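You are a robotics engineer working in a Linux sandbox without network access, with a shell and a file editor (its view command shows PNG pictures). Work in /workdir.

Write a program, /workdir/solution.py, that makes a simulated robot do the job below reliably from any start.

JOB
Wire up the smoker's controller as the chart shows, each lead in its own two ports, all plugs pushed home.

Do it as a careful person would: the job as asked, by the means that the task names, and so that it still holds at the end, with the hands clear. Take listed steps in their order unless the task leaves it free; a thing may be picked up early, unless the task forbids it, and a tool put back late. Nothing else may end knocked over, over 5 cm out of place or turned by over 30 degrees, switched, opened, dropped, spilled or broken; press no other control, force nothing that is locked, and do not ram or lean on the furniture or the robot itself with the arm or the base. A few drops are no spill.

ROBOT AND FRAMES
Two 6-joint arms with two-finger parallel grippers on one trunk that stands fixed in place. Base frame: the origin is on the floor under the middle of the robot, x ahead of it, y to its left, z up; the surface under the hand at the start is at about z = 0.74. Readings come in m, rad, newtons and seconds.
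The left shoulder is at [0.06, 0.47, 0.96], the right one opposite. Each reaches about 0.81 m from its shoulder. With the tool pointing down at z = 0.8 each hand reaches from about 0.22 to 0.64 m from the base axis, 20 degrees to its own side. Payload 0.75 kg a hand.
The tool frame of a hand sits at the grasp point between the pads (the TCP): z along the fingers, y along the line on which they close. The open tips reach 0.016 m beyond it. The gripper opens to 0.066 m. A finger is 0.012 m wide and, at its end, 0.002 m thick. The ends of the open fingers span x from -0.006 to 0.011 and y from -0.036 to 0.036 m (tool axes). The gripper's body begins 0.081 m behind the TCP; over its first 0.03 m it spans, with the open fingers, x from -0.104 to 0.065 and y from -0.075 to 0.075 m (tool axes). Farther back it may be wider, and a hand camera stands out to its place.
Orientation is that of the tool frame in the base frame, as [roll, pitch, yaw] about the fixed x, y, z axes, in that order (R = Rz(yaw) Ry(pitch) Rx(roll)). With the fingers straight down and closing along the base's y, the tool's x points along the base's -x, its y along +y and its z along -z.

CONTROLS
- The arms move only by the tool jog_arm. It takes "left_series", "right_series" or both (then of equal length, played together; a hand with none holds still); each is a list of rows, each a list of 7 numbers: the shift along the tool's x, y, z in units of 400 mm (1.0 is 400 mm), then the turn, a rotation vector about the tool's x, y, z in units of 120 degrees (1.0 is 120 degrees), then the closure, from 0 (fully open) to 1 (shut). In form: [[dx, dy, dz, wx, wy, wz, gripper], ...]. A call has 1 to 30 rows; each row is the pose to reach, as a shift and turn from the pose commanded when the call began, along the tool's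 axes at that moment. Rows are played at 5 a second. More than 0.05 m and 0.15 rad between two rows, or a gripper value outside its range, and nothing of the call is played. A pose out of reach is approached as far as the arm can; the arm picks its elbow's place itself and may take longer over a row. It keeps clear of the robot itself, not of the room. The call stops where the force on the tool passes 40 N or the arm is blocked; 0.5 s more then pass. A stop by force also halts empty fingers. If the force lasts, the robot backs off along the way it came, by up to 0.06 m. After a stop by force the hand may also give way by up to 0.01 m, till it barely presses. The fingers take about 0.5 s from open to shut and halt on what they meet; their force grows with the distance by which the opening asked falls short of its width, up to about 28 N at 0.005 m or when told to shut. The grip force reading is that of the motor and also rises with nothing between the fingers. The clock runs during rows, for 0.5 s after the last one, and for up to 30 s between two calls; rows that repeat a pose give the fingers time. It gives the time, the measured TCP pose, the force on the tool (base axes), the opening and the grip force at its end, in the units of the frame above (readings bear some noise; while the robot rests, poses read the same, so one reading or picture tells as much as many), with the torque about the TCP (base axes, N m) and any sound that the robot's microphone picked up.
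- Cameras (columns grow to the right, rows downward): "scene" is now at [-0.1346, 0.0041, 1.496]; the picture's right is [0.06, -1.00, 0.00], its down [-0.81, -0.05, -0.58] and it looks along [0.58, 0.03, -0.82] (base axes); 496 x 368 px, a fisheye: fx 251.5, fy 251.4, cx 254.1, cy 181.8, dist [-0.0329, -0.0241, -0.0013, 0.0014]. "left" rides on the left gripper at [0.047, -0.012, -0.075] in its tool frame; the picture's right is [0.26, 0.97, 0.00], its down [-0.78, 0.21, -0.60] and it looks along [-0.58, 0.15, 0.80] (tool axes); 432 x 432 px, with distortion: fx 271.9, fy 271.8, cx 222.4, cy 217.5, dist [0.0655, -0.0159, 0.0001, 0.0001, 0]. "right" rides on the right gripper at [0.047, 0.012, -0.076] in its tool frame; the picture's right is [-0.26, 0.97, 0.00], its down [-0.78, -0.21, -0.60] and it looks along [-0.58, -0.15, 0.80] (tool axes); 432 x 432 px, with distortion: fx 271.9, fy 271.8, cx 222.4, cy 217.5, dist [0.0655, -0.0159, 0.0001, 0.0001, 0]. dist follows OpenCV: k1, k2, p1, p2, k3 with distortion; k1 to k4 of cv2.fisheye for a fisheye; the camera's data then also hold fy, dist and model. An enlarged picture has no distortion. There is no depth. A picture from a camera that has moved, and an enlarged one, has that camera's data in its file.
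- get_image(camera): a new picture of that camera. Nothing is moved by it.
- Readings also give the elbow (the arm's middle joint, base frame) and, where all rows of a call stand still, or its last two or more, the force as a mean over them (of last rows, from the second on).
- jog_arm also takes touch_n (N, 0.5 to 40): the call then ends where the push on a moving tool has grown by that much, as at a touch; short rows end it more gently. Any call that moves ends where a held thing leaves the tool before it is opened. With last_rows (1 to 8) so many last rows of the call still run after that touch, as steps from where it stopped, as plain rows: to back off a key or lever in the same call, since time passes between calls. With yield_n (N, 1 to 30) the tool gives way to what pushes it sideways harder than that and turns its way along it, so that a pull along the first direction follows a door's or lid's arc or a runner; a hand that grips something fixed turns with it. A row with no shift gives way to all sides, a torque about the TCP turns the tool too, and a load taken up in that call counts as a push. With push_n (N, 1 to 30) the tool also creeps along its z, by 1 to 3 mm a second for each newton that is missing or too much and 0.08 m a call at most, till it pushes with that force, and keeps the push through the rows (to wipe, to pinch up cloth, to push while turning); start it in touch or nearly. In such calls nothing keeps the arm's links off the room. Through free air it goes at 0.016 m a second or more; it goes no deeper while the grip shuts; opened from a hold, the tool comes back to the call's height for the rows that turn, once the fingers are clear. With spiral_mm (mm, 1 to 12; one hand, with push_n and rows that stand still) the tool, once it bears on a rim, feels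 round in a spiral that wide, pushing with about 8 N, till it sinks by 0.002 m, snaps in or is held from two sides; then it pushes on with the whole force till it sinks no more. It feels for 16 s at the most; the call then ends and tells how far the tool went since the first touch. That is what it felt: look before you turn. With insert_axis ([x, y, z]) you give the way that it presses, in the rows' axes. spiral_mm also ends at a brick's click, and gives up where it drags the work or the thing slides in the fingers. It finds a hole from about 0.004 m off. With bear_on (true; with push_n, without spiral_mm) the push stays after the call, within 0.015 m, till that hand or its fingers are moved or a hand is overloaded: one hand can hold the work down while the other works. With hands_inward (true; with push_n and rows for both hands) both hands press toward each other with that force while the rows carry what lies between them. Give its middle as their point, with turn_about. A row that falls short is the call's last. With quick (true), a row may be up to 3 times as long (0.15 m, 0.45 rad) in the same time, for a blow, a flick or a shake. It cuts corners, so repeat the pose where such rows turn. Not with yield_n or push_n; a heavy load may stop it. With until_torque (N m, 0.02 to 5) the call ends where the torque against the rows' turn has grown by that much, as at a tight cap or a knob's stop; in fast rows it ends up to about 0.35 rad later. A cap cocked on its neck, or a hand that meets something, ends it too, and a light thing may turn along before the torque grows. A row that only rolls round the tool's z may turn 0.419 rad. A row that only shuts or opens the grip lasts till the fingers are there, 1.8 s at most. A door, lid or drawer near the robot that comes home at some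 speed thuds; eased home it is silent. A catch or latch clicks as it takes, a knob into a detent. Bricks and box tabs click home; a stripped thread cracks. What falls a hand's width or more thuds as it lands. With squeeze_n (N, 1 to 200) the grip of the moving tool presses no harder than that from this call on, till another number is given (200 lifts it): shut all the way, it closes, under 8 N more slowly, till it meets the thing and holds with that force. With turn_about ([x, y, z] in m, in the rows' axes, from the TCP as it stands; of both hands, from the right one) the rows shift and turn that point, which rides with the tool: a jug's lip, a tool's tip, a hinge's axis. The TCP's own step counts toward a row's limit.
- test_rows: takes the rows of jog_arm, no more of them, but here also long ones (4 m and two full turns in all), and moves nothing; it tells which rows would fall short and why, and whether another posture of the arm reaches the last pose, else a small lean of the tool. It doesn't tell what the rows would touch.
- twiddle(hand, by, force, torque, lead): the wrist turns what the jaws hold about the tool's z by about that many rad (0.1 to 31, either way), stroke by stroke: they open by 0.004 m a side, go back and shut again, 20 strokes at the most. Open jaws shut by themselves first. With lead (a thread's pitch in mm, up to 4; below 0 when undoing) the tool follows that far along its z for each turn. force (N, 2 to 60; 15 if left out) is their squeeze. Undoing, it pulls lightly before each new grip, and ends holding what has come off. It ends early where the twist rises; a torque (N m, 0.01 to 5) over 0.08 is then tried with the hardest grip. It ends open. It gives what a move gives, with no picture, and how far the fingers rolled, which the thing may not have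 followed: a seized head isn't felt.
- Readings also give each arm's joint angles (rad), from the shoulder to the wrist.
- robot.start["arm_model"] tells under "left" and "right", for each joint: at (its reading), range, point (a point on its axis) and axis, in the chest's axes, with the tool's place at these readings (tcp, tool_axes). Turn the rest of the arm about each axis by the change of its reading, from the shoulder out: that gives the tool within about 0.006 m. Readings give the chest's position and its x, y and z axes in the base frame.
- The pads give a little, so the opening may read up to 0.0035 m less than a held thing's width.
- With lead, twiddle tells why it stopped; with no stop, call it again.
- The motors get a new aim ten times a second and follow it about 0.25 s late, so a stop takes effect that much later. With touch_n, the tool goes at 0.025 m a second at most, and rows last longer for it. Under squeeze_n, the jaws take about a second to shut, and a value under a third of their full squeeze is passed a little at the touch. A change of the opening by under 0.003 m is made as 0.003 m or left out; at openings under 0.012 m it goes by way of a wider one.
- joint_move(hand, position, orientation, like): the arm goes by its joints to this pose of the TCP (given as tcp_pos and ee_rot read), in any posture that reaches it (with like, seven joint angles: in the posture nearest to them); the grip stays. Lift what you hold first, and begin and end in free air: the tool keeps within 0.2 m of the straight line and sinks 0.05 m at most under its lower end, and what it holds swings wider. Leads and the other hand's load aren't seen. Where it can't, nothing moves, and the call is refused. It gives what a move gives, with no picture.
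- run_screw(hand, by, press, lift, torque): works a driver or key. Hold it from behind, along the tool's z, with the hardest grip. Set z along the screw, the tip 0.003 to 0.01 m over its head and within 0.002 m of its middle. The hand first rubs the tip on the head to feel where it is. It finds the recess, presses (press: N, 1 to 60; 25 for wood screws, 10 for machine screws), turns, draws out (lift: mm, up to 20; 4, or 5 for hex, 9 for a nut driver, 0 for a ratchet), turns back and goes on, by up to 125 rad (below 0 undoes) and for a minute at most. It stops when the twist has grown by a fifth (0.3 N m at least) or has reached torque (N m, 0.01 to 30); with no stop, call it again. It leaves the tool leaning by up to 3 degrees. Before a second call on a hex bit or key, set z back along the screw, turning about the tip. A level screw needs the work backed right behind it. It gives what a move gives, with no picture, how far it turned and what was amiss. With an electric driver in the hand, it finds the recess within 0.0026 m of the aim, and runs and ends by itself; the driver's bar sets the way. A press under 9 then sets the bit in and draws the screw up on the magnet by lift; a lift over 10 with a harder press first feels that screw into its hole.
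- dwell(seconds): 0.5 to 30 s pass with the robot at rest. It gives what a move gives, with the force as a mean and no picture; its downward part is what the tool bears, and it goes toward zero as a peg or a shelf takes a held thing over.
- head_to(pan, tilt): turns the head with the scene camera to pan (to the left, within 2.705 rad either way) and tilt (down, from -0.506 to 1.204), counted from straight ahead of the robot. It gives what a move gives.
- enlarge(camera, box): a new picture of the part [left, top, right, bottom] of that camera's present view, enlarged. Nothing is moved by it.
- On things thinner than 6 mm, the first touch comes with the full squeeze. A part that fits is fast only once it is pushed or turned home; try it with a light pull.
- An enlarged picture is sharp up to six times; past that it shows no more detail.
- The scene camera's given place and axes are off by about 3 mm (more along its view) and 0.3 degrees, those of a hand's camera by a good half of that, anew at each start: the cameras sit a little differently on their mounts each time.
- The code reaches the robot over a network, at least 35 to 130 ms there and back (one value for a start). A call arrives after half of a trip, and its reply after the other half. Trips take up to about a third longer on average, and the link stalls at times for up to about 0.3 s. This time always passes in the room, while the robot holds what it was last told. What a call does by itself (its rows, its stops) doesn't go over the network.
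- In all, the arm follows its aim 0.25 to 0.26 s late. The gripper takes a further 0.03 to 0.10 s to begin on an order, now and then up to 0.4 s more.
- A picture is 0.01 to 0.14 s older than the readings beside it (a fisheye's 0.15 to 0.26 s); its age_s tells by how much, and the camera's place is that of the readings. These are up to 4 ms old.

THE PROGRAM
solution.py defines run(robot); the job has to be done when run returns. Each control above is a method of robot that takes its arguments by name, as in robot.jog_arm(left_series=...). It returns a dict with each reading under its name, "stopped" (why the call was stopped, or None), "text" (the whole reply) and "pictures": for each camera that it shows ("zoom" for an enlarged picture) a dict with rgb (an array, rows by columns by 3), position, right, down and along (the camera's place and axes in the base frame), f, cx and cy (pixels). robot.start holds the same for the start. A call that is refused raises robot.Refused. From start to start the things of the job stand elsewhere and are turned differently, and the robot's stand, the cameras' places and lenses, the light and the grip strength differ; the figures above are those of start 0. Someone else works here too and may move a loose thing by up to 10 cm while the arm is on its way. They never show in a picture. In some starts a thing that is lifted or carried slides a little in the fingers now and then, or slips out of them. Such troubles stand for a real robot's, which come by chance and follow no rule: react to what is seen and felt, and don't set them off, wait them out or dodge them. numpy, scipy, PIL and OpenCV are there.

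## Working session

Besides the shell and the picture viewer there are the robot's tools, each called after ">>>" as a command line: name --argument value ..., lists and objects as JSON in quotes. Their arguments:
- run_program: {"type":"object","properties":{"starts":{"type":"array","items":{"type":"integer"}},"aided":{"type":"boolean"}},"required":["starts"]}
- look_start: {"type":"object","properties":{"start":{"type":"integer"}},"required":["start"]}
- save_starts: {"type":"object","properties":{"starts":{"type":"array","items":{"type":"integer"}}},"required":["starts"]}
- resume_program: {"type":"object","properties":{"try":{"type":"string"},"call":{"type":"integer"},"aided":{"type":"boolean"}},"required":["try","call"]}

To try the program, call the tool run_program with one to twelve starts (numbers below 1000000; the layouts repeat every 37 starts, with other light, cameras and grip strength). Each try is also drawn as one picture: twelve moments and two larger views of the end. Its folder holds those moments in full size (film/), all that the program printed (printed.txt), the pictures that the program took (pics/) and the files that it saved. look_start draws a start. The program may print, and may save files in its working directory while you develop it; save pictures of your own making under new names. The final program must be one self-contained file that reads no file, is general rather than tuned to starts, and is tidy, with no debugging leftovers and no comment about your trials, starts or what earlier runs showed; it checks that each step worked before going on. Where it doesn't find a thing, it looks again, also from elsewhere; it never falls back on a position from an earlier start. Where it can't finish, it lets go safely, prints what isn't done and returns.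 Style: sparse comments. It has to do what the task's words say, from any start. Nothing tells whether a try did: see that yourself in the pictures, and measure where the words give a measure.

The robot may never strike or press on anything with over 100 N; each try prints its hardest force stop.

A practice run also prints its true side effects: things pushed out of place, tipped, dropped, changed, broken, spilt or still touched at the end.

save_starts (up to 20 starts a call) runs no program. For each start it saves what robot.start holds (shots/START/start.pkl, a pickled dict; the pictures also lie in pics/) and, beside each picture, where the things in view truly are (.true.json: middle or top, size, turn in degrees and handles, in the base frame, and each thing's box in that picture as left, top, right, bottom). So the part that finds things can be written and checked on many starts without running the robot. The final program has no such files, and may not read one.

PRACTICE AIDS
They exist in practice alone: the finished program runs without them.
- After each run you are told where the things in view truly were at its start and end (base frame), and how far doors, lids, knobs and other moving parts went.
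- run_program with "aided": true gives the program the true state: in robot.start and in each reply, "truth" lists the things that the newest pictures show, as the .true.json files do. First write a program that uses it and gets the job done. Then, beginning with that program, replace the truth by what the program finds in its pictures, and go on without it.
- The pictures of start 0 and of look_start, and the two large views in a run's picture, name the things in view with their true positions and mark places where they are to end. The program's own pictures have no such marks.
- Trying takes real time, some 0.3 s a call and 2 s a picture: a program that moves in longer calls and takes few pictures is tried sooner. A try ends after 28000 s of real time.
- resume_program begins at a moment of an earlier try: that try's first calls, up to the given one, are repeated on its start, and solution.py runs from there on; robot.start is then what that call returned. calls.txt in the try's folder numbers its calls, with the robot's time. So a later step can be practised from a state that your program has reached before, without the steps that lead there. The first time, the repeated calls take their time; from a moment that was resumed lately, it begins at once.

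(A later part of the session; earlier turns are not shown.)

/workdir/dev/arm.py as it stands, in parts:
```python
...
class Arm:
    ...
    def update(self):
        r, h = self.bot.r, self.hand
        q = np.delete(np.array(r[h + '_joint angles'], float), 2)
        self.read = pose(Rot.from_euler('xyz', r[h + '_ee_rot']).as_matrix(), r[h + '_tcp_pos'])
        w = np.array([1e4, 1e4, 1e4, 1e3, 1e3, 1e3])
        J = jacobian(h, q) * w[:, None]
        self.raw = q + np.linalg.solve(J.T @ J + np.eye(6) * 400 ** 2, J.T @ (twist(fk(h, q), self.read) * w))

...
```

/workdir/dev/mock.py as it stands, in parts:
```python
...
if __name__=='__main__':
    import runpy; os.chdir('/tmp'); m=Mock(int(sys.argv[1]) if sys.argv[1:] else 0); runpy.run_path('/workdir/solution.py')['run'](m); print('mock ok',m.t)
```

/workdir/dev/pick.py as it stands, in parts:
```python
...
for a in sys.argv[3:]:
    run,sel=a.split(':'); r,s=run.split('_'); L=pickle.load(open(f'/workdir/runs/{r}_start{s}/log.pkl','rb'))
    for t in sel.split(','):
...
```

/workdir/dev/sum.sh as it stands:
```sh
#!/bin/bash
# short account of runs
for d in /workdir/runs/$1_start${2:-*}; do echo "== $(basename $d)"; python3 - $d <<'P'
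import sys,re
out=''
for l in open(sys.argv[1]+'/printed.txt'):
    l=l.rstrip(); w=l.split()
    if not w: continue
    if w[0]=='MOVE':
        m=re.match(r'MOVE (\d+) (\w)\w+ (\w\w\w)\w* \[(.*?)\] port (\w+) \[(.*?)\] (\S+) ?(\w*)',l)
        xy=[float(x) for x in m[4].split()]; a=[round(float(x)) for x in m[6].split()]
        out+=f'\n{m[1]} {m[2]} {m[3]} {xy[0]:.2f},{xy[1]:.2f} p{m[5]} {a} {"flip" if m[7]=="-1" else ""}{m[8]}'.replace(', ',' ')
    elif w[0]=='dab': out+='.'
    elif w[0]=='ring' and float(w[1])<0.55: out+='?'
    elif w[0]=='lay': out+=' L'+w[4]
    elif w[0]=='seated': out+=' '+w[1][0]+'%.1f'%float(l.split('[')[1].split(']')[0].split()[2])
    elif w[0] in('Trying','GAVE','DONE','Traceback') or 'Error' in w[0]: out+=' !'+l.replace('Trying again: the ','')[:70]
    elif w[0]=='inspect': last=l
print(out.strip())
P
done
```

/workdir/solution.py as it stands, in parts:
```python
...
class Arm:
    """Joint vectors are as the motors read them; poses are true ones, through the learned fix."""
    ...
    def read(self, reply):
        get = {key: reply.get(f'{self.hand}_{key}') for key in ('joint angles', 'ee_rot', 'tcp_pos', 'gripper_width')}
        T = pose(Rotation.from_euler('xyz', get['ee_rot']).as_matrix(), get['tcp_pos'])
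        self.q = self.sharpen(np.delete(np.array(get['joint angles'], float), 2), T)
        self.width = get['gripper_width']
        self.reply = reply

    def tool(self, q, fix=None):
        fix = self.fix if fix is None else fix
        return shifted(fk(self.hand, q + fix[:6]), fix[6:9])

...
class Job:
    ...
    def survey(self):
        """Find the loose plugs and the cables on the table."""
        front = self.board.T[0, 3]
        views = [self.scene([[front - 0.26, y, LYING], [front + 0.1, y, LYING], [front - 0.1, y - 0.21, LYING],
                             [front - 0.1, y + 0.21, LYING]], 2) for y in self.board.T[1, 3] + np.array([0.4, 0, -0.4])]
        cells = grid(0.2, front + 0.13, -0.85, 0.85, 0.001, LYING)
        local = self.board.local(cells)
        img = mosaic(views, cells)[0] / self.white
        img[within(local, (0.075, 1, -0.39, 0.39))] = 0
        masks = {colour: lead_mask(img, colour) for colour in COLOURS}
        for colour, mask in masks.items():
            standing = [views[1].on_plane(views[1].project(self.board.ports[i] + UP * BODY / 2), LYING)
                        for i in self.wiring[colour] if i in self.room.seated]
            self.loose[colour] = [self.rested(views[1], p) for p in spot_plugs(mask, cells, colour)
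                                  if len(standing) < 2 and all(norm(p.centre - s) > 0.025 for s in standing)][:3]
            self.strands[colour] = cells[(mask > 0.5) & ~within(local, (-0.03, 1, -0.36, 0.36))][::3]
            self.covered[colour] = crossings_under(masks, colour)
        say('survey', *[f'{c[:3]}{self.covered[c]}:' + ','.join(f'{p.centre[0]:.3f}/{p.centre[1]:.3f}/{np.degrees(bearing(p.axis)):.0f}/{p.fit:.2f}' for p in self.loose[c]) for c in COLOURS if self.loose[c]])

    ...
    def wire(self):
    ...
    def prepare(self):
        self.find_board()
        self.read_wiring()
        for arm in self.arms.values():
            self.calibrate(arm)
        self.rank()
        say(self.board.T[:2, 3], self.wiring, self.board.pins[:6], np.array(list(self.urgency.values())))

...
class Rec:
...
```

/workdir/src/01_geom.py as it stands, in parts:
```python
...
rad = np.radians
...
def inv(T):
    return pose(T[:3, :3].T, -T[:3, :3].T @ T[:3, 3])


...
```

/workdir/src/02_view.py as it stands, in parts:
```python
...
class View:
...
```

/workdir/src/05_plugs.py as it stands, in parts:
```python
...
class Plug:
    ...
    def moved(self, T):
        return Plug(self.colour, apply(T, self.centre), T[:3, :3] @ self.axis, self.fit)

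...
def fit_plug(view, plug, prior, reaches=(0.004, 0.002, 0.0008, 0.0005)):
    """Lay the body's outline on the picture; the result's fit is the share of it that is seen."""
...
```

View /workdir/start0/pics/000_scene.png

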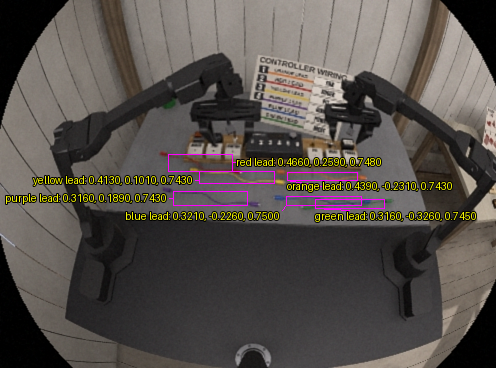

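```bash
cd /workdir; dev/sum.sh 020; ls runs; ls runs/020_start5 | head -50
```

```text
== 020_start0
63 l pur 0.30,0.03 p2 [40 0 30 -30]  L0.17.. T-0.3
104 l pur 0.31,0.27 p9 [32 0 -30 0] . T-4.7
139 l red 0.52,0.43 p0 [32 -15 20 -40]  L0.17. T0.3
181 l red 0.34,0.31 p7 [32 15 -10 0] . T-4.3
215 r ora 0.44,-0.40 p6 [32 0 20 -40]  L0.17. T2.4
251 l ora 0.52,0.05 p1 [40 0 40 -20] UNPLUG L0.17. T0.1
286 l ora 0.26,0.26 p6 [40 0 0 0] . T2.1
322 l yel 0.40,-0.06 p8 [40 15 -10 50]  L0.13. T-5.7
358 r yel 0.52,-0.02 p3 [40 0 -10 50] UNPLUG !right arm stopped in row 4 (right hand): the arm was blocked; the comm
379 r yel 0.52,-0.02 p8 [40 0 -10 50] UNPLUG L0.17. T-5.1
417 r yel 0.45,-0.20 pNone [-20 0 0 0]  !right arm does not reach there.
431 r yel 0.45,-0.20 pNone [20 -15 0 0] flip !right wrist would have to swing round.
441 r yel 0.45,-0.20 pNone [0 -30 0 0] flip !right arm does not reach there.
451 r yel 0.45,-0.20 pNone [40 15 0 0] flip !yellow plug cannot be taken that way.
461 r yel 0.52,-0.02 p8 [40 0 -10 50] UNPLUG !right arm stopped in row 4 (right hand): the arm was blocked; the comm
482 r yel 0.45,-0.20 pNone [-20 0 0 0]  !right arm does not reach there.
496 l yel 0.52,-0.02 p8 [40 -10 -10 50] UNPLUG L0.09. T-6.0
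533 r yel 0.43,-0.13 pNone [0 0 0 0] 
556 r yel 0.35,0.00 p3 [40 -15 0 0] . T-0.2
590 r blu 0.33,-0.06 p10 [40 0 60 -10]  L0.17. T-1.2
630 r blu 0.32,-0.07 p5 [24 0 -20 0] . T0.1
666 r gre 0.31,-0.10 p4 [32 0 -40 20]  L0.17. T-0.2
701 r gre 0.30,-0.34 p11 [32 0 0 0] .. T-3.9 !DONE
== 020_start11
60 l red 0.42,0.28 p0 [40 0 20 -40]  L0.17. F2.1
108 l red 0.55,0.17 p0 [40 0 20 -40] UNPLUG L0.17.. T0.1
150 l red 0.47,0.27 p7 [32 15 -40 0] . T0.1
186 r gre 0.35,-0.48 p4 [40 0 40 -20]  L0.17. T-0.0
224 r gre 0.33,-0.26 p11 [40 0 0 0] . T-0.3
262 r blu 0.48,-0.22 p5 [32 -15 -20 40]  L0.17. T-0.8
300 r blu 0.32,-0.50 p10 [40 0 0 0] . T-0.1
338 r yel 0.39,-0.13 p3 [24 0 -40 20]  L0.17. T-0.5
376 r yel 0.34,-0.36 p8 [40 0 0 0] . T0.1
413 l pur 0.33,0.30 p2 [40 0 -20 40]  L0.17... T-0.1
464 r pur 0.37,-0.13 p9 [24 0 0 0] . T-0.7
501 r ora 0.42,-0.43 pNone [0 0 0 0] 
527 l ora 0.36,-0.06 p1 [40 0 20 -40]  L0.17. T-0.2
565 l ora 0.41,0.23 p6 [32 0 -30 0] . T0.2 !DONE
== 020_start2
63 l red 0.36,0.07 p0 [40 0 30 -30]  L0.17. T-0.1
98 l red 0.31,0.47 p7 [40 0 0 0] . T0.1
135 l pur 0.41,0.51 p2 [40 0 40 -20]  L0.17. T-0.1
172 l pur 0.35,0.26 p9 [24 0 -10 0] . T-2.1
208 r gre 0.29,-0.01 p4 [40 0 -50 10]  L0.17. T-1.7
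243 r gre 0.29,-0.29 p11 [40 0 0 0] . T-0.8
279 r blu 0.36,-0.38 p5 [40 0 -20 40]  L0.17. T-1.0
314 r blu 0.35,-0.44 p10 [32 0 0 0] . T0.5
351 l yel 0.45,0.08 p8 [24 0 -20 30]  L0.17.. T-1.6
396 r yel 0.44,-0.07 pNone [-20 0 0 0]  !right arm does not reach there.
412 r yel 0.44,-0.07 pNone [20 -15 0 0] flip
435 r yel 0.32,-0.05 p3 [24 -15 0 0] ?.... !yellow plug is not seen in its port. !GAVE UP the right arm stopped in row 12 (right hand): the force on the
== 020_start5
63 l red 0.35,0.40 p0 [40 0 20 -40]  L0.17. T0.6
97 l red 0.37,0.45 p7 [40 0 -10 0] .. T0.0
139 r blu 0.34,-0.34 p5 [40 0 -20 40]  L0.17.. T0.2
182 r blu 0.35,-0.48 p10 [32 0 0 0] . T0.0
218 l pur 0.29,0.33 p2 [40 0 30 -30]  L0.17. T-0.7
255 l pur 0.35,0.19 p9 [24 0 -30 0] . T-0.1
293 r gre 0.29,-0.48 p4 [40 0 -40 20]  L0.17. T0.1
329 r gre 0.34,-0.33 p11 [32 15 0 0] ... T-0.5
379 l yel 0.44,0.30 p8 [32 0 -20 40]  L0.17. T-3.4
419 r yel 0.38,-0.23 p3 [24 15 0 0] .. T-0.0
461 r ora 0.51,-0.46 pNone [0 0 0 0] 
486 l ora 0.44,0.26 p1 [40 0 40 -20]  L0.17... T0.2
537 l ora 0.36,0.27 p6 [40 0 0 0] . T4.8
575 l ora 0.52,0.05 p6 [40 0 0 0] UNPLUG??.. T2.8
623 l ora 0.52,0.05 p6 [40 0 0 0] UNPLUG????. T0.9 !DONE
== 020_start7
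63 r blu 0.30,-0.36 p5 [40 0 -20 40]  L0.17. T-0.4
99 r blu 0.29,-0.42 p10 [32 -15 0 0] . T0.3
134 l yel 0.33,0.30 p8 [40 0 -30 30]  L0.17. T-0.2
168 r yel 0.29,-0.22 p3 [32 15 0 0] .. T-0.1
211 l red 0.37,0.37 p0 [40 0 10 -50]  L0.17.. T0.2
253 l red 0.29,0.33 p7 [32 0 -10 0] . T0.3
289 r ora 0.36,-0.15 p6 [32 0 20 -40]  L0.17. T-4.7
324 l ora 0.36,0.21 p1 [32 -30 0 0] . T-0.3
358 l pur 0.26,0.05 p2 [40 -30 -20 40]  L0.17. T0.2
394 r pur 0.39,-0.02 pNone [0 0 0 0] flip
420 r pur 0.32,-0.06 pNone [-20 0 0 0] flip !purple plug is not in plain view.
433 r pur 0.32,-0.06 pNone [0 15 0 0] 
458 r pur 0.32,-0.07 p9 [24 45 0 0]  !purple plug has moved.
473 r pur 0.32,-0.07 pNone [0 15 0 0] 
497 r pur 0.35,-0.12 p9 [24 45 0 0]  !purple plug has moved.
510 r pur 0.35,-0.12 pNone [0 0 0 0] 
534 l pur 0.32,-0.06 p9 [24 45 -20 0] ... T-3.1
586 r gre 0.24,-0.53 pNone [40 15 0 0] flip
611 r gre 0.35,-0.30 p4 [40 0 -40 20]  L0.17. T-0.4
647 r gre 0.35,-0.39 pNone [0 0 0 0] 
670 r gre 0.30,-0.21 p11 [40 0 0 0] . T-0.6 !DONE
== 020_start9
63 r gre 0.29,-0.10 p4 [40 0 -40 20]  L0.17. T-0.5
100 r gre 0.29,-0.36 p11 [40 0 0 0] . T-0.4
134 l pur 0.33,0.38 p2 [40 0 30 -20]  L0.17. T-1.0
171 l pur 0.38,0.16 p9 [24 -15 -30 0] . T-0.1
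208 l red 0.33,-0.01 p0 [40 0 20 -40]  L0.17. T0.1
242 l red 0.30,0.41 p7 [40 0 0 0] . T0.1
278 l yel 0.43,0.40 p8 [32 0 -20 40]  L0.17. T-4.3
314 r yel 0.38,-0.22 p3 [32 30 0 0] . T0.4
353 r blu 0.43,-0.51 p5 [40 15 -20 40]  L0.17. T-0.0
391 r blu 0.36,-0.39 p10 [40 -15 0 0] . T0.9
427 r ora 0.46,-0.45 p6 [32 0 20 -40]  L0.17. T-3.1
464 l ora 0.31,0.18 p1 [32 0 0 0] . T-0.1 !DONE
002_start1
003_start0
004_start0
005_start0
006_start0
006_start1
007_start0
008_start0
009_start0
010_start0
010_start1
010_start10
010_start11
010_start2
010_start3
010_start4
010_start5
010_start6
010_start7
010_start8
010_start9
011_start0
011_start1
011_start10
011_start11
011_start2
011_start3
011_start4
011_start5
011_start6
011_start7
011_start8
011_start9
012_start0
012_start11
012_start7
013_start0
014_start0
015_start0
016_start0
017_start0
018_start0
019_start0
019_start2
019_start5
019_start7
020_start0
020_start11
020_start2
020_start5
020_start7
020_start9
calls.txt
film
film.png
log.pkl
pics
printed.txt
solution.py
state_134.pkl
state_176.pkl
state_212.pkl
state_249.pkl
state_287.pkl
state_323.pkl
state_373.pkl
state_413.pkl
state_455.pkl
state_480.pkl
state_531.pkl
state_569.pkl
state_60.pkl
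state_617.pkl
state_660.pkl
state_93.pkl
```

```bash
cd /workdir; grep -v '^$' runs/020_start5/printed.txt | sed -n 1,90p | cut -c1-200
```

```text
left 7 [-0.78 -0.45 0.56 1.6 -0.25 0.1 ] [ 0.7 -1.9 -0.2 -0.9 0.1 -1. -1.3 1.7 1.5]
right 7 [-1.3 -0.5 0.3 2.5 1.  0.1] [ 2.4 0.4 -1.1 -0.6 -0.5 1.3 1.4 0.1 0.2]
[ 0.5043 -0.0415] {'orange': [1, 6], 'red': [0, 7], 'yellow': [3, 8], 'purple': [2, 9], 'blue': [5, 10], 'green': [4, 11]} [0.01 0.01 0.01 0.014 0.014 0.01 ] [0.   0.   0.   0.1757 0.   0.  ]
MARK 60 t 83
inspect
survey red0:0.345/0.400/96/0.94,0.382/0.069/-84/0.93 ora0:0.432/-0.139/108/0.92,0.508/-0.462/-66/0.92 yel0:0.401/0.295/96/0.90,0.463/-0.033/-78/0.88 gre0:0.259/-0.147/96/0.94,0.287/-0.481/-84/0.94 blu
options red:0.5 ora:2.3 yel:1.5 gre:0.8 blu:0.5 pur:0.8
MOVE 63 left red [0.3453 0.4  ] port 0 [ 40.  0. 20. -40.] 1 
 sight 2 0.9209 0.85 [0.3421 0.3978 0.7481] [-0.111  0.9938 -0.0034]
 sight 3 0.931 0.8688 [0.3422 0.3975 0.7479] [-0.1102 0.9939 -0.0077]
 sight 3 0.906 0.8875 [0.3421 0.3974 0.7479] [-0.1055 0.9943 -0.0146]
 down [40. 0.] 0.034 [ 1.1372 -0.4071 0.3766] [-2.1 1.4 4.7]
 in hand 1 0.6125 [ 3.2 0.9 12.8] [ 0.6 37.4] 0.0138
 lay 45 30 0 0.17 37 11
 in hand 1 0.65 [ 3.4 0.7 12. ] [ 0.7 38.2] 0.0138
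 ring 0.9662 [ 0.0382 0.7248 -1.6894]
 ring 0.9125 [-1.193  0.5846 -0.9555]
 in hand 1 0.6 [ 3.4 0.7 12.1] [ 0.7 38.5] 0.0138
 dab [0. 0.] [ 0.1748 -0.7023 -0.2757]
  push 7 [-0.7 0.1 7.2] [ 5.6 -3.7 11.1] 
  push 11 [-1.  0.1 5.8] [ 7. -1. 13.9] 
  push 15 [-2.3 -0.2 0.5] [11.3 -3.6 14.3] snap
 stands 0.8875 [ 1.1898 -0.3034 -0.108 ]
 seated True [-1.1549 -0.5805 0.5536] [ 0.0252 -0.0103 -0.9996]
MARK 93 t 137
inspect 0:0.79/-1.1
survey red0:0.371/0.448/150/0.90 ora0:0.432/-0.139/108/0.92,0.508/-0.462/-66/0.92 yel0:0.401/0.296/102/0.91,0.463/-0.033/-78/0.88 gre0:0.259/-0.147/96/0.94,0.287/-0.481/-84/0.94 blu0:0.410/-0.014/78/0
options red:-8.9 ora:1.7 yel:1.4 gre:0.8 blu:0.5 pur:0.6
MOVE 97 left red [0.3713 0.448 ] port 7 [ 40.  0. -10.  0.] 1 
 sight 2 0.9049 0.8438 [0.3655 0.4492 0.7425] [-0.8517 0.5241 -0.0033]
 sight 2 0.9448 0.8125 [0.3666 0.4484 0.7471] [-0.8576 0.5141 -0.0175]
 sight 2 0.9182 0.8875 [0.3664 0.4482 0.7466] [-0.8484 0.5291 -0.0173]
 down [40. 0.] 0.034 [-0.9134 -0.5181 0.9176] [-11.5  2.6 10.6]
 in hand 1 0.6 [ 3.1 0.7 10.7] [ 0.3 41.6] 0.0138
 bring 0.13 0.5 26
 in hand 1 0.775 [ 3.  0.8 11.1] [-0. 41.] 0.0135
 ring 0.957 [-0.0352 0.0567 0.7143]
 ring 0.9323 [ 0.5118 -0.291  0.5126]
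 in hand 1 0.6125 [ 3.1 0.7 11.1] [ 0.1 39.4] 0.0135
 dab [0. 0.] [ 0.2823 -1.3751 -1.252 ]
  push 7 [ 0.5 -1.5 8.6] [-2.8 3.3 16.5] 
  push 11 [ 0.4 -1.4 8.5] [-3.8 3.5 22.9] 
 dab [0. 0.5] [ 0.5037 -0.0701 -0.308 ]
  push 7 [-0.3 -0.2 7. ] [-0.1 3.4 10.7] 
  push 11 [-0.4 -0.2 4.1] [ 2.6 0.5 16.8] 
  push 15 [-0.733  0.0002 0.2044] [ 8.7 -9.1 16.9] snap
 stands 0.7063 [-0.3931 -0.333 -0.1944]
 seated True [-1.0012 0.324  0.0395] [-0.0083 -0.0265 -0.9996]
MARK 134 t 193
inspect 0:0.64/0.1 7:0.86/-0.2
survey ora0:0.432/-0.139/108/0.92,0.508/-0.462/-66/0.92 yel0:0.401/0.295/102/0.91,0.463/-0.033/-78/0.88 gre0:0.259/-0.147/96/0.94,0.287/-0.481/-84/0.94 blu0:0.410/-0.014/78/0.92,0.339/-0.339/-102/0.92
options ora:1.8 yel:1.9 gre:0.8 blu:0.5 pur:0.6
MOVE 139 right blue [ 0.3393 -0.339 ] port 5 [ 40.  0. -20. 40.] 1 
 sight 2 0.8966 0.8688 [ 0.3368 -0.3379 0.748 ] [-0.2182 -0.9759 -0.0043]
 sight 3 0.9126 0.8812 [ 0.3367 -0.338  0.7475] [-0.2172 -0.9761 -0.0054]
 sight 1 0.886 0.8812 [ 0.3369 -0.3379 0.7473] [-0.2146 -0.9767 -0.006 ]
 down [40. 0.] 0.034 [-0.2247 -0.192  0.1658] [-11.5 -8.3 10.1]
 in hand 1 0.7 [ 2.6 -0.4 13.3] [ 2.7 39. ] 0.0135
 lay 45 30 0 0.17 41 13
 in hand 1 0.725 [ 2.5 -0.1 13.2] [-0.7 41.6] 0.0135
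 ring 0.9709 [ 1.0755 -0.8688 -1.6768]
 ring 0.9327 [ 0.3481 -0.7358 -0.9063]
 in hand 1 0.8 [ 2.8 0.1 12.4] [-0.4 41.8] 0.0135
 dab [0. 0.] [ 2.5 1.4 -0.4]
  push 7 [2.4 1.4 9.4] [ 6.7 2.6 15.5] 
 dab [0. 0.] [ 0.2682 -0.028 -0.4601]
  push 7 [-0.5 0.  6.2] [ 5.6 -0.2 10.7] 
  push 11 [-0.3 0.  3.8] [ 5.6 -1.4 16.5] 
  push 15 [-1.4132 -0.0564 -0.0887] [ 4.4 -3.6 18.3] snap
 stands 0.8187 [ 0.9271 0.3927 -0.1906]
 seated True [-0.5996 0.4687 0.1879] [ 0.0049 0.0095 -0.9999]
MARK 176 t 250
inspect 0:0.62/0.0 7:0.86/-0.1 5:0.74/0.3
survey ora1:0.432/-0.139/108/0.92,0.506/-0.458/114/0.84 yel0:0.401/0.295/102/0.91,0.463/-0.033/-78/0.88 gre0:0.259/-0.147/96/0.94,0.287/-0.481/-84/0.94 blu0:0.354/-0.483/-162/0.90 pur0:0.291/0.329/84/
options ora:3.7 yel:1.2 gre:0.8 blu:-8.8 pur:0.6
MOVE 182 right blue [ 0.3543 -0.483 ] port 10 [32. 0. 0. 0.] 1 
 sight 2 0.9175 0.8625 [ 0.3514 -0.4831 0.744 ] [-0.9435 -0.3314 -0.0059]
 sight 2 0.94 0.8313 [ 0.3512 -0.4828 0.7447] [-0.9447 -0.3279 0.0019]
 sight 2 0.9389 0.8875 [ 0.3516 -0.4827 0.7471] [-0.9423 -0.3346 -0.0094]
 down [32. 0.] 0.034 [-0.7897 -0.1193 0.7273] [2.7 0.2 9.4]
 in hand 1 0.575 [ 2.2 0.2 10.8] [ 0.5 31.6] 0.0135
 bring 0.13 0.5 30
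 in hand 1 0.7812 [ 1.8 -0. 11.5] [-0.2 33.6] 0.0135
 ring 0.9559 [-0.3912 0.3223 0.563 ]
 ring 0.9296 [0.8082 0.359 0.5109]
 in hand 1 0.75 [ 1.8 -0.1 11.9] [ 0.4 32.9] 0.0135
 dab [0. 0.] [ 0.5636 -0.4302 -0.6498]
  push 7 [ 0.6 -0.1 5.1] [9.2 7.5 8.3] 
  push 11 [ 0.2242 0.0859 -0.3296] [ 1.6 -2.5 15.5] snap
 stands 0.7562 [-0.3077 -0.0705 0.1237]
```

View /workdir/runs/020_start5/film.png

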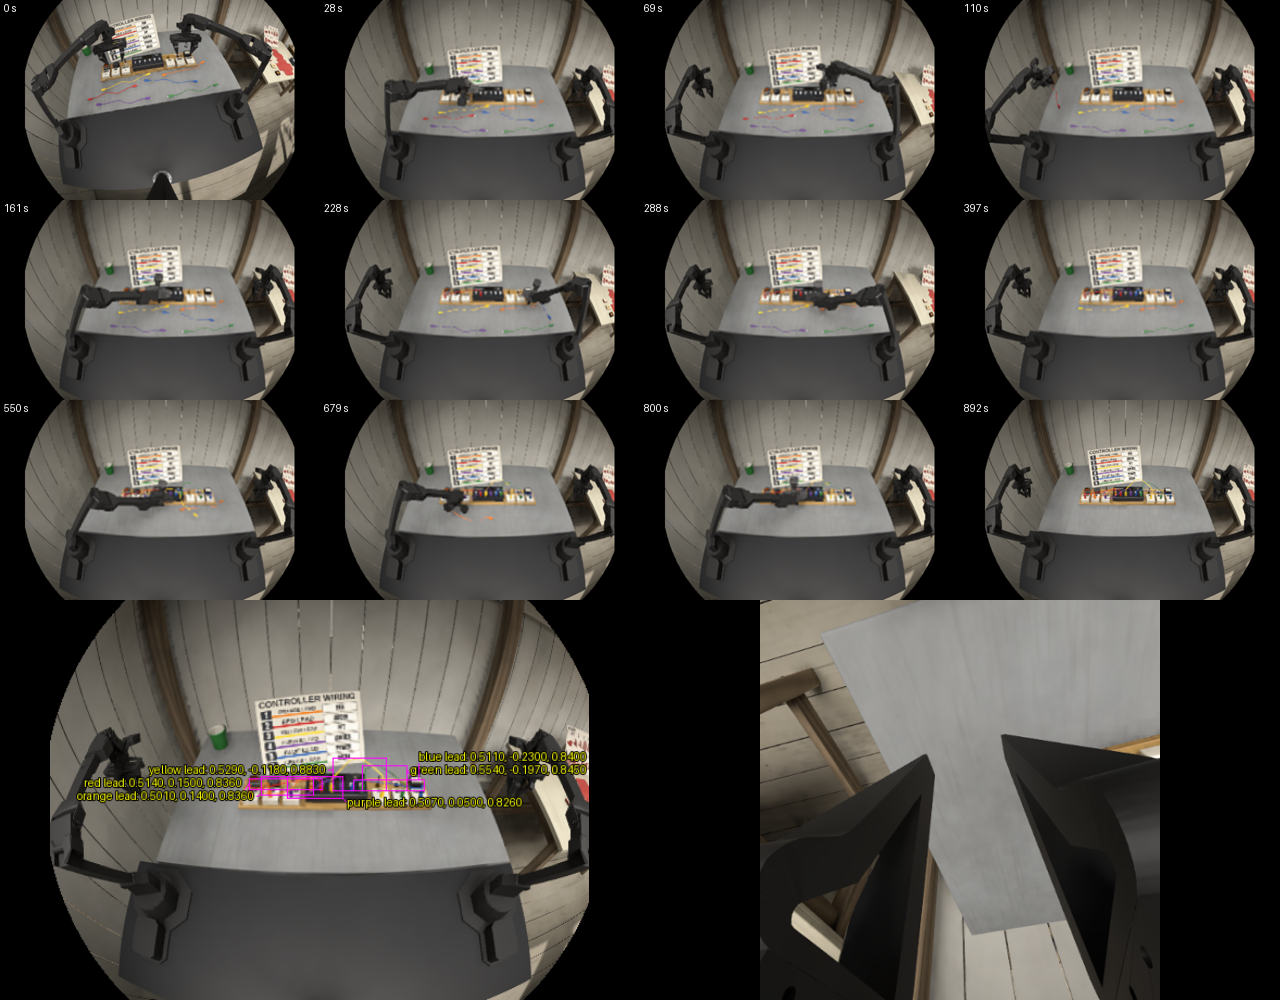

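```bash
cd /workdir; ls runs/020_start5/film; grep -v '^$' runs/020_start2/printed.txt | sed -n '/MOVE 435/,$p' | cut -c1-200; tail -5 runs/020_start2/calls.txt | cut -c1-300
```

```text
00_0s.png
01_28s.png
02_69s.png
03_110s.png
04_161s.png
05_228s.png
06_288s.png
07_397s.png
08_550s.png
09_679s.png
10_800s.png
11_892s.png
MOVE 435 right yellow [ 0.3209 -0.048 ] port 3 [ 24. -15.  0.  0.] 1 
 sight 2 0.917 0.8875 [ 0.3221 -0.0476 0.7474] [-0.9812 -0.1926 -0.0109]
 sight 2 0.9236 0.8875 [ 0.3219 -0.0477 0.7477] [-0.9811 -0.1936 -0.0074]
 sight 3 0.9252 0.8875 [ 0.322 -0.0473 0.7474] [-0.9812 -0.1928 -0.0085]
 down [ 24. -15.] 0.0372 [-1.1903 -1.5899 -1.3447] [14.4 16.5 -6.7]
 in hand 7 0.6 [3.4 0.1 8.9] [ 1.7 15.3] 0.0136
 bring 0.13 0.5 34
 in hand 4 0.5062 [4.1 0.4 8.1] [ 2.3 12.7] 0.0136
 ring 0.5073 [29.6 2.9 -6.3]
 ring 0.9622 [ 0.7251 0.468 -0.6561]
 ring 0.7401 [-0.7842 0.5372 -0.3853]
 in hand 1 0.5312 [4.2 0.5 7.7] [ 2.8 11.6] 0.0136
 dab [0. 0.] [ 0.1 0.3 -2.6]
  push 7 [ 0.5 0.2 11.2] [ 3.2 4.5 12.8] 
  push 11 [ 0.4 -0. 11.2] [ 2.3 1.2 19.8] 
 dab [-0.5 -0.5] [ 0.4 -2. -2.6]
  push 7 [ 1.1 -1.9 11.2] [ 5.5 4.2 12.1] 
  push 11 [ 1.3 -1.9 11.1] [ 0.6 4.5 18.5] 
 ring 0.5681 [-1.615  0.9719 0.0771]
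 in hand 1 0.525 [4.1 0.5 7.5] [ 3. 10.7] 0.0136
 dab [-0.5 0. ] [ 0.3 1.7 -3.1]
  push 7 [ 1.1 1.4 10.7] [ 0.8 3. 14.4] 
  push 11 [ 1.  1.4 10.6] [-2.8 -5.1 21.5] 
  push 15 [ 0.6 1.2 10.3] [-7.2 -5.8 28. ] 
 dab [-0.5 -0.5] [-0.9 -0.4 -2.2]
  push 7 [-0.1 0.1 10.2] [ 1.4 0.5 15. ] 
  push 11 [-0.3 -0.2 9.9] [-0.9 -2.5 19.9] 
  push 15 [-0.8 -0.3 9.4] [-0.8 0. 25. ] 
  push 19 [-6.2 -0.3 1. ] [-7.2 -0.1 23.6] 
  push 24 [-8.5 -1.4 -7.9] [ 4.3 1.5 32.3] 
 in hand 7 0.3563 [-1.5749 -0.1709 -1.38 ] [3.3 1.6] 0.0136
 stands 0.4562 [7.1 0.1 1.7]
  push 7 [ -4.5 -4.8 -12.7] [0.4 3.7 4.1] 
 stands 0. [-0.038 -0.9274 -0.0308]
Trying again: the yellow plug is not seen in its port.
GAVE UP the right arm stopped in row 12 (right hand): the force on the tool passed its limit at 40 N (the readings are from after the stop); the commanded pose is now the measured one
500 689.3 s jog_arm
501 690.7 s jog_arm
502 690.8 s enlarge
503 692.7 s jog_arm
504 695.7 s jog_arm
```

```bash
cd /workdir; cat > dev/harvest.py <<'E'
"""harvest.py RUN S : replay a run with its own program and keep what in_hand / standing were shown"""
import sys,pickle,io,contextlib,time
run=f'/workdir/runs/{sys.argv[1]}_start{sys.argv[2]}'
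exec(compile(open(run+'/solution.py').read(),'sol','exec'))
def mark(j): pass
def say(*a): pass
out=[]
_look=Arm.look
def look(s,*a):
    s.last=_look(s,*a); return s.last
Arm.look=look
def wrapit(name):
    f=getattr(Job,name)
    def g(s,arm,plug,*a):
        r=None; arm.last=None
        try:
            r=f(s,arm,plug,*a); return r
        finally:
            v=arm.last
            if v is not None:
                out.append(dict(kind=name,n=s.robot.n,hand=arm.hand,view={k:x for k,x in v.__dict__.items() if k not in('dbg','free')},tool=arm.tool(v.q),width=arm.width,
                            given=(plug.colour,plug.centre,plug.axis),seen=r and (r.colour,r.centre,r.axis,r.fit),ports=s.board.ports,pins=s.board.pins.copy(),mouth=getattr(s,'mouth',None)))
    setattr(Job,name,g)
wrapit('in_hand'); wrapit('standing')
_sm=Job.see_mouth
def sm(s,*a):
    r=_sm(s,*a)
    if r is not None: s.mouth=r
    return r
Job.see_mouth=sm
Job.inspect_=Job.inspect
t=time.time()
job=Job(Rec(None,run+'/log.pkl',10**6))
try: job.prepare(); job.wire()
except (Trouble,SystemExit,AssertionError) as e: print('end',repr(e)[:100])
pickle.dump(out,open(f'/workdir/dev/h_{sys.argv[1]}_{sys.argv[2]}.pkl','wb')); print(len(out),job.robot.n,time.time()-t)
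E
(for s in 0 2 5; do OMP_NUM_THREADS=1 python3 dev/harvest.py 020 $s | tail -2; done) > /tmp/h1 2>&1 &
(for s in 7 9 11; do OMP_NUM_THREADS=1 python3 dev/harvest.py 020 $s | tail -2; done) > /tmp/h2 2>&1; wait; cat /tmp/h1 /tmp/h2
```

```text
Traceback (most recent call last):
  File "/workdir/dev/harvest.py", line 33, in <module>
    job=Job(Rec(None,run+'/log.pkl',10**6))
                     ~~~^~~~~~~~~~~
TypeError: unsupported operand type(s) for +: 'function' and 'str'
Traceback (most recent call last):
  File "/workdir/dev/harvest.py", line 33, in <module>
    job=Job(Rec(None,run+'/log.pkl',10**6))
                     ~~~^~~~~~~~~~~
TypeError: unsupported operand type(s) for +: 'function' and 'str'
Traceback (most recent call last):
  File "/workdir/dev/harvest.py", line 33, in <module>
    job=Job(Rec(None,run+'/log.pkl',10**6))
                     ~~~^~~~~~~~~~~
TypeError: unsupported operand type(s) for +: 'function' and 'str'
Traceback (most recent call last):
  File "/workdir/dev/harvest.py", line 33, in <module>
    job=Job(Rec(None,run+'/log.pkl',10**6))
                     ~~~^~~~~~~~~~~
TypeError: unsupported operand type(s) for +: 'function' and 'str'
Traceback (most recent call last):
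  File "/workdir/dev/harvest.py", line 33, in <module>
    job=Job(Rec(None,run+'/log.pkl',10**6))
                     ~~~^~~~~~~~~~~
TypeError: unsupported operand type(s) for +: 'function' and 'str'
Traceback (most recent call last):
  File "/workdir/dev/harvest.py", line 33, in <module>
    job=Job(Rec(None,run+'/log.pkl',10**6))
                     ~~~^~~~~~~~~~~
TypeError: unsupported operand type(s) for +: 'function' and 'str'
```

```bash
cd /workdir; sed -i "s/^run=/DIR=/; s/open(run+/open(DIR+/; s/None,run+/None,DIR+/" dev/harvest.py
(for s in 0 2 5; do OMP_NUM_THREADS=1 python3 dev/harvest.py 020 $s | tail -2; done) > /tmp/h1 2>&1 &
(for s in 7 9 11; do OMP_NUM_THREADS=1 python3 dev/harvest.py 020 $s | tail -2; done) > /tmp/h2 2>&1; wait; cat /tmp/h1 /tmp/h2
```

```text
Trying again: the right arm does not reach there.
77 742 138.43426060676575
end Trouble('the right arm stopped in row 12 (right hand): the force on the tool passed its limit at 40 
44 504 77.69719195365906
65 666 91.53186678886414
Trying again: the purple plug has moved.
57 722 133.56331658363342
48 499 80.12132954597473
59 600 88.4366683959961
```

```bash
cd /workdir; cat >> dev/load.py <<'E'
def harvested(pattern,kind):
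    out=[]
    for f in sorted(glob.glob(f'/workdir/dev/h_{pattern}.pkl')):
        for e in pickle.load(open(f,'rb')):
            if e['kind']==kind:
                v=View.__new__(View); v.__dict__.update(e['view']); e['view']=v; e['run']=f.split('h_')[1][:-4]
                e['given']=Plug(*e['given']); e['seen']=e['seen'] and Plug(*e['seen']); out.append(e)
    return out
E
cat > dev/ih.py <<'E'
exec(open('/workdir/dev/load.py').read())
E=harvested('020_*','in_hand'); print(len(E))
for e in E:
    held,view,tool=e['given'],e['view'],e['tool']
    t0=np.degrees(np.arcsin(held.axis[2]*np.sign(held.axis[0])))
    if held.axis[0]<0 or t0>34 : continue
    res=[]
    for t in (0,12,24,36):
        g=Plug(held.colour,e['seen'].centre,[np.cos(rad(t)),0,np.sin(rad(t))])
        def pinched(p):
            p=p.moved(inv(tool)); return np.r_[(p.centre-g.centre)/0.005,(p.axis-g.axis)/[0.3,0.05,0.3]]
        p=fit_plug(view,g.moved(tool),pinched).moved(inv(tool))
        res.append(f'{np.degrees(np.arcsin(p.axis[2])):5.1f}/{p.fit:.2f}/z{p.centre[2]*1000:4.1f}')
    print(e['run'][4:],e['n'],held.colour[:3],f'{t0:.0f}>{np.degrees(np.arcsin(e["seen"].axis[2])):.0f}',*res)
E
time python3 dev/ih.py
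```

```text
246
0 115 pur 32>32   5.7/0.47/z 7.8   6.9/0.48/z 8.1  32.2/0.63/z11.3  32.4/0.63/z11.3
0 118 pur 32>34   9.0/0.55/z16.0   9.4/0.55/z16.1  33.7/0.68/z12.4  34.1/0.66/z12.4
0 150 red 32>34   2.4/0.49/z11.1   6.6/0.57/z16.4  33.6/0.61/z12.3  35.1/0.62/z12.3
0 154 red 34>32   4.4/0.48/z15.6   5.4/0.49/z15.2  31.7/0.59/z11.9  31.8/0.59/z11.9
0 159 red 32>32   5.8/0.46/z15.2   5.6/0.47/z15.2  31.8/0.57/z11.9  32.0/0.57/z11.9
0 192 red 32>32   4.2/0.42/z10.4   4.5/0.41/z10.2  32.4/0.59/z10.7  32.6/0.59/z10.7
0 195 red 32>32   6.5/0.52/z13.2   8.7/0.49/z12.9  31.4/0.60/z10.9  31.5/0.61/z10.8
0 200 red 32>32   5.5/0.45/z 9.1   7.0/0.42/z10.7  32.0/0.59/z10.9  32.2/0.59/z10.9
0 226 ora 32>33   5.2/0.78/z14.9   5.5/0.79/z14.9  32.9/0.70/z10.2  33.2/0.70/z10.2
0 230 ora 33>32   7.7/0.59/z13.3   8.5/0.59/z13.3  31.4/0.64/z10.2  31.6/0.63/z10.1
0 236 ora 32>32   8.7/0.57/z12.8   9.0/0.56/z12.8  31.7/0.64/z10.0  31.7/0.64/z10.0
0 546 yel 0>5   4.9/0.64/z10.0   5.2/0.63/z10.0   5.5/0.63/z10.0  18.2/0.56/z 9.4
0 642 blu 24>24  13.5/0.57/z11.0  13.7/0.57/z10.9  23.9/0.59/z10.8  24.0/0.59/z10.9
0 645 blu 24>27  11.7/0.58/z15.4  11.9/0.59/z15.3  27.4/0.66/z12.5  27.7/0.65/z12.5
0 650 blu 27>28  11.6/0.57/z15.9  11.9/0.57/z15.8  27.5/0.59/z12.6  27.7/0.59/z12.6
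0 677 gre 32>33   5.6/0.51/z 7.5   6.3/0.53/z 7.8  32.7/0.68/z10.7  32.9/0.68/z10.7
0 681 gre 33>28  11.8/0.61/z13.0  11.9/0.63/z12.6  28.0/0.67/z11.4  28.2/0.67/z11.4
0 686 gre 28>28  13.6/0.64/z12.2  14.4/0.65/z11.9  27.5/0.72/z11.3  27.7/0.72/z11.4
0 712 gre 32>32   6.3/0.52/z14.9   5.7/0.52/z14.7  31.6/0.64/z11.6  31.9/0.65/z11.6
0 715 gre 32>30   8.3/0.58/z14.2   9.0/0.56/z14.1  29.6/0.69/z11.7  30.0/0.69/z11.7
0 720 gre 30>30   8.3/0.61/z14.3   8.7/0.61/z14.2  30.3/0.68/z11.7  30.5/0.69/z11.7
11 162 red 32>32   3.3/0.50/z15.9   4.1/0.50/z15.9  31.5/0.59/z12.3  31.6/0.59/z12.3
11 165 red 32>28  11.6/0.64/z13.5  12.7/0.63/z13.5  27.7/0.75/z12.6  27.9/0.75/z12.6
11 171 red 28>28   8.9/0.59/z12.8   8.9/0.56/z12.1  27.9/0.71/z12.6  28.1/0.71/z12.6
11 274 blu 32>9   4.9/0.70/z18.0   5.5/0.70/z18.1  32.2/0.59/z12.3  32.4/0.59/z12.3
11 278 blu 9>30   9.3/0.64/z10.3  11.4/0.64/z10.4  32.1/0.70/z11.5  32.3/0.71/z11.5
11 284 blu 30>32   9.4/0.59/z10.7  10.7/0.61/z10.8  32.5/0.72/z11.5  32.8/0.69/z11.5
11 350 yel 24>24  12.1/0.68/z12.5  12.3/0.67/z12.4  24.3/0.72/z12.7  24.4/0.71/z12.7
11 354 yel 24>25  14.9/0.78/z14.1  15.2/0.78/z14.2  24.8/0.84/z13.3  25.0/0.84/z13.3
11 359 yel 25>24  14.7/0.77/z13.7  15.2/0.76/z14.0  23.5/0.79/z13.4  23.8/0.79/z13.4
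11 475 pur 24>23  13.8/0.64/z10.1  14.2/0.63/z10.0  23.0/0.66/z10.7  23.1/0.66/z10.7
11 478 pur 23>26  14.1/0.64/z10.0  14.4/0.65/z10.0  26.2/0.76/z12.1  26.5/0.76/z12.1
11 483 pur 26>25  14.6/0.58/z10.6  14.7/0.59/z10.6  24.5/0.76/z11.8  24.7/0.76/z11.9
11 514 ora 0>1   1.5/0.68/z12.0   1.7/0.68/z12.0   1.7/0.68/z12.0   2.0/0.68/z12.0
11 577 ora 32>32   4.2/0.51/z17.0   4.8/0.51/z16.8  31.9/0.59/z13.0  32.1/0.59/z13.0
11 579 ora 32>31   9.4/0.66/z15.3   9.0/0.67/z15.6  30.8/0.77/z13.1  30.9/0.77/z13.1
11 585 ora 31>31   7.4/0.68/z16.7   8.3/0.67/z16.7  31.1/0.77/z13.3  31.2/0.77/z13.3
2 185 pur 24>24  15.5/0.76/z10.9  15.7/0.75/z10.9  24.0/0.72/z11.5  24.1/0.72/z11.5
2 188 pur 24>27  15.0/0.63/z11.1  14.9/0.65/z10.9  26.8/0.78/z12.0  27.0/0.78/z12.0
2 193 pur 27>27  14.6/0.61/z11.2  14.7/0.61/z11.2  26.8/0.75/z12.1  27.0/0.76/z12.1
2 325 blu 32>33   4.0/0.51/z15.1   4.4/0.51/z15.2  32.9/0.59/z11.0  33.0/0.59/z11.0
2 328 blu 33>29   8.5/0.51/z 9.6   8.8/0.50/z 9.6  28.9/0.65/z11.6  29.1/0.66/z11.6
2 334 blu 29>31   8.1/0.46/z 9.7   8.4/0.47/z 9.8  31.2/0.57/z12.0  31.4/0.58/z12.1
2 363 yel 24>27  15.5/0.62/z15.7  16.1/0.62/z15.4  26.7/0.62/z12.7  26.4/0.61/z12.9
2 366 yel 27>24  16.5/0.76/z11.4  16.8/0.74/z11.5  23.4/0.79/z11.5  23.5/0.77/z11.4
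2 372 yel 24>23  16.6/0.69/z10.8  16.7/0.69/z10.8  23.2/0.68/z11.4  23.4/0.68/z11.4
2 447 yel 24>15  14.7/0.59/z 8.9  14.8/0.59/z 8.9  23.6/0.59/z 9.4  23.7/0.59/z 9.4
2 450 yel 15>13  13.2/0.49/z 8.3  12.7/0.50/z 8.1  26.0/0.60/z 9.1  26.2/0.60/z 9.2
2 457 yel 13>12  11.8/0.53/z 7.7  12.5/0.51/z 8.1  27.0/0.61/z 9.2  26.8/0.61/z 9.2
2 475 yel 12>11  11.0/0.52/z 7.5  11.5/0.53/z 7.6  27.1/0.61/z 9.3  27.3/0.61/z 9.3
2 492 yel 11>2  -8.4/0.41/z-5.3 -12.7/0.38/z-4.8  44.6/0.38/z-4.5  45.5/0.37/z-4.6
5 194 blu 32>32   6.0/0.45/z 7.7   6.5/0.46/z 7.8  31.5/0.57/z10.8  31.8/0.57/z10.7
5 197 blu 32>34   8.5/0.64/z 8.6   8.4/0.63/z 8.5  33.6/0.78/z11.5  33.9/0.78/z11.5
5 202 blu 34>33   8.1/0.59/z 8.9   8.3/0.58/z 8.9  32.6/0.72/z12.0  32.9/0.74/z11.9
5 268 pur 24>23  11.9/0.56/z11.8  12.1/0.56/z11.7  23.2/0.59/z11.7  23.2/0.59/z11.7
5 271 pur 23>26  12.4/0.63/z11.6  12.9/0.61/z11.7  26.1/0.78/z12.8  26.2/0.78/z12.8
5 277 pur 26>26  12.7/0.56/z11.5  12.8/0.57/z11.5  26.5/0.71/z12.7  26.8/0.71/z12.7
5 340 gre 32>34  12.9/0.56/z 7.4  34.2/0.76/z10.4  34.4/0.75/z10.4  34.5/0.76/z10.3
5 348 gre 34>37   5.4/0.54/z14.9   5.7/0.53/z14.6  37.1/0.72/z11.1  37.3/0.73/z11.2
5 392 yel 32>32   8.6/0.61/z15.5  11.7/0.61/z15.8  31.8/0.68/z14.5  32.3/0.67/z14.3
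5 395 yel 32>32   5.1/0.69/z18.3   5.3/0.68/z18.4  31.5/0.66/z14.3  31.9/0.65/z14.2
5 400 yel 32>32   5.4/0.70/z17.6   5.7/0.69/z17.6  32.1/0.71/z14.2  32.1/0.70/z14.1
5 431 yel 24>25  12.5/0.67/z10.9  12.9/0.68/z10.9  24.9/0.69/z11.3  25.0/0.69/z11.3
5 434 yel 25>25  11.7/0.58/z10.4  11.8/0.57/z10.4  25.5/0.72/z11.7  25.7/0.72/z11.7
5 439 yel 25>25  12.7/0.70/z12.0  13.1/0.71/z12.3  24.9/0.75/z11.3  25.1/0.75/z11.4
5 473 ora 0>2   2.6/0.62/z 9.8   2.8/0.61/z 9.9   3.0/0.60/z 9.9   3.2/0.61/z 9.9
7 111 blu 32>32   5.4/0.49/z16.7   6.1/0.49/z16.6  31.9/0.59/z12.5  32.1/0.59/z12.4
7 114 blu 32>32   6.5/0.61/z10.0   6.6/0.61/z10.0  31.3/0.74/z12.7  31.6/0.74/z12.7
7 119 blu 32>32   7.0/0.67/z17.2   9.6/0.65/z16.8  31.5/0.74/z12.9  31.7/0.74/z12.9
7 182 yel 32>33  -0.6/0.49/z15.6   0.0/0.50/z15.5  33.1/0.65/z12.4  33.2/0.65/z12.4
7 185 yel 33>33   3.2/0.48/z13.3  29.6/0.61/z13.4  32.9/0.72/z12.5  32.9/0.71/z12.5
7 190 yel 33>31  14.2/0.57/z14.4  30.8/0.76/z12.5  31.0/0.74/z12.4  31.5/0.74/z12.5
7 265 red 32>32   4.5/0.51/z17.5   5.0/0.53/z17.5  31.6/0.58/z13.7  31.8/0.58/z13.7
7 268 red 32>31   5.9/0.56/z17.5   6.5/0.56/z17.3  30.7/0.59/z13.8  30.9/0.60/z13.8
7 273 red 31>31   4.9/0.56/z17.6   5.4/0.56/z17.5  30.6/0.59/z13.8  30.9/0.60/z13.8
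7 300 ora 32>32   5.0/0.56/z 8.4   5.8/0.57/z 8.4  31.6/0.69/z11.3  31.8/0.70/z11.2
7 303 ora 32>32   7.1/0.59/z 8.4   9.0/0.59/z 8.5  32.1/0.73/z11.1  32.3/0.73/z11.1
7 308 ora 32>32   7.1/0.56/z 8.3   7.4/0.56/z 8.4  32.3/0.69/z11.0  32.5/0.69/z11.0
7 335 ora 32>32   5.2/0.53/z 6.7   5.7/0.50/z 6.9  32.0/0.64/z 8.5  32.3/0.64/z 8.5
7 338 ora 32>32   7.8/0.69/z 6.5   9.6/0.68/z 6.5  32.1/0.82/z 8.5  32.2/0.83/z 8.5
7 343 ora 32>32  29.3/0.70/z 9.0  29.6/0.71/z 9.0  31.3/0.79/z 8.6  31.5/0.79/z 8.6
7 447 pur 0>3   2.8/0.48/z16.3   3.2/0.47/z16.2  32.4/0.57/z11.6  32.6/0.57/z11.6
7 486 pur 0>8   8.3/0.69/z 9.2   8.7/0.69/z 9.2   9.1/0.69/z 9.2  19.2/0.68/z 8.9
7 523 pur 0>16  16.8/0.68/z 9.6  16.8/0.68/z 9.6  16.8/0.68/z 9.6  16.8/0.69/z 9.6
7 548 pur 24>29   3.2/0.59/z 7.5  27.6/0.68/z 7.9  29.2/0.76/z 7.7  29.4/0.77/z 7.6
7 550 pur 29>30   4.5/0.73/z11.6   4.7/0.74/z11.6  29.4/0.76/z 8.0  29.6/0.75/z 8.0
7 555 pur 30>29   5.1/0.69/z10.5   4.6/0.68/z10.6  29.1/0.76/z 7.8  29.3/0.76/z 7.8
7 570 pur 29>30   4.6/0.72/z11.1   5.1/0.72/z11.0  29.7/0.78/z 7.7  29.8/0.78/z 7.7
7 659 gre 0>-2  -1.8/0.71/z11.5  -1.6/0.71/z11.5  -1.5/0.70/z11.5  -1.3/0.69/z11.5
9 183 pur 24>29   1.4/0.71/z19.3   2.4/0.71/z19.4  29.0/0.72/z14.3  29.3/0.71/z14.2
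9 186 pur 29>36  11.0/0.68/z20.6  11.7/0.69/z20.5  36.8/0.73/z15.5  37.1/0.72/z15.5
9 289 yel 32>32   6.4/0.51/z10.4   9.8/0.48/z10.9  32.0/0.66/z11.6  32.3/0.65/z11.7
9 293 yel 32>32  13.1/0.72/z15.5  10.8/0.70/z15.4  32.1/0.70/z12.3  34.8/0.73/z12.0
9 298 yel 32>32   9.2/0.71/z14.7  10.0/0.71/z14.7  32.1/0.75/z11.9  32.2/0.76/z11.8
9 326 yel 32>33   9.3/0.66/z14.4  11.5/0.69/z14.6  32.8/0.76/z12.6  33.9/0.74/z12.5
9 329 yel 33>33   2.3/0.59/z10.3   2.7/0.58/z10.1  33.2/0.79/z12.4  33.4/0.80/z12.3
9 334 yel 33>33   6.1/0.62/z14.6  11.2/0.59/z14.5  32.7/0.76/z12.1  32.8/0.77/z12.1
9 439 ora 32>32   7.7/0.59/z11.2  11.1/0.61/z11.6  32.0/0.71/z12.9  32.2/0.71/z12.9
9 443 ora 32>34   7.8/0.48/z10.2   8.1/0.46/z 9.8  33.7/0.59/z12.8  33.9/0.59/z12.8
9 448 ora 34>33   6.9/0.46/z10.3   7.3/0.45/z10.4  32.5/0.56/z12.8  32.8/0.57/z12.8
9 475 ora 32>33   4.3/0.47/z14.9   4.6/0.46/z14.7  33.2/0.57/z11.4  33.5/0.57/z11.4
9 478 ora 33>32   4.6/0.62/z15.7   4.4/0.54/z10.0  32.1/0.71/z11.7  32.3/0.71/z11.7
9 483 ora 32>31   5.9/0.62/z15.3   6.4/0.55/z10.6  31.2/0.71/z11.8  31.3/0.71/z11.8
real	0m38.594s
user	0m36.876s
sys	0m1.343s
```

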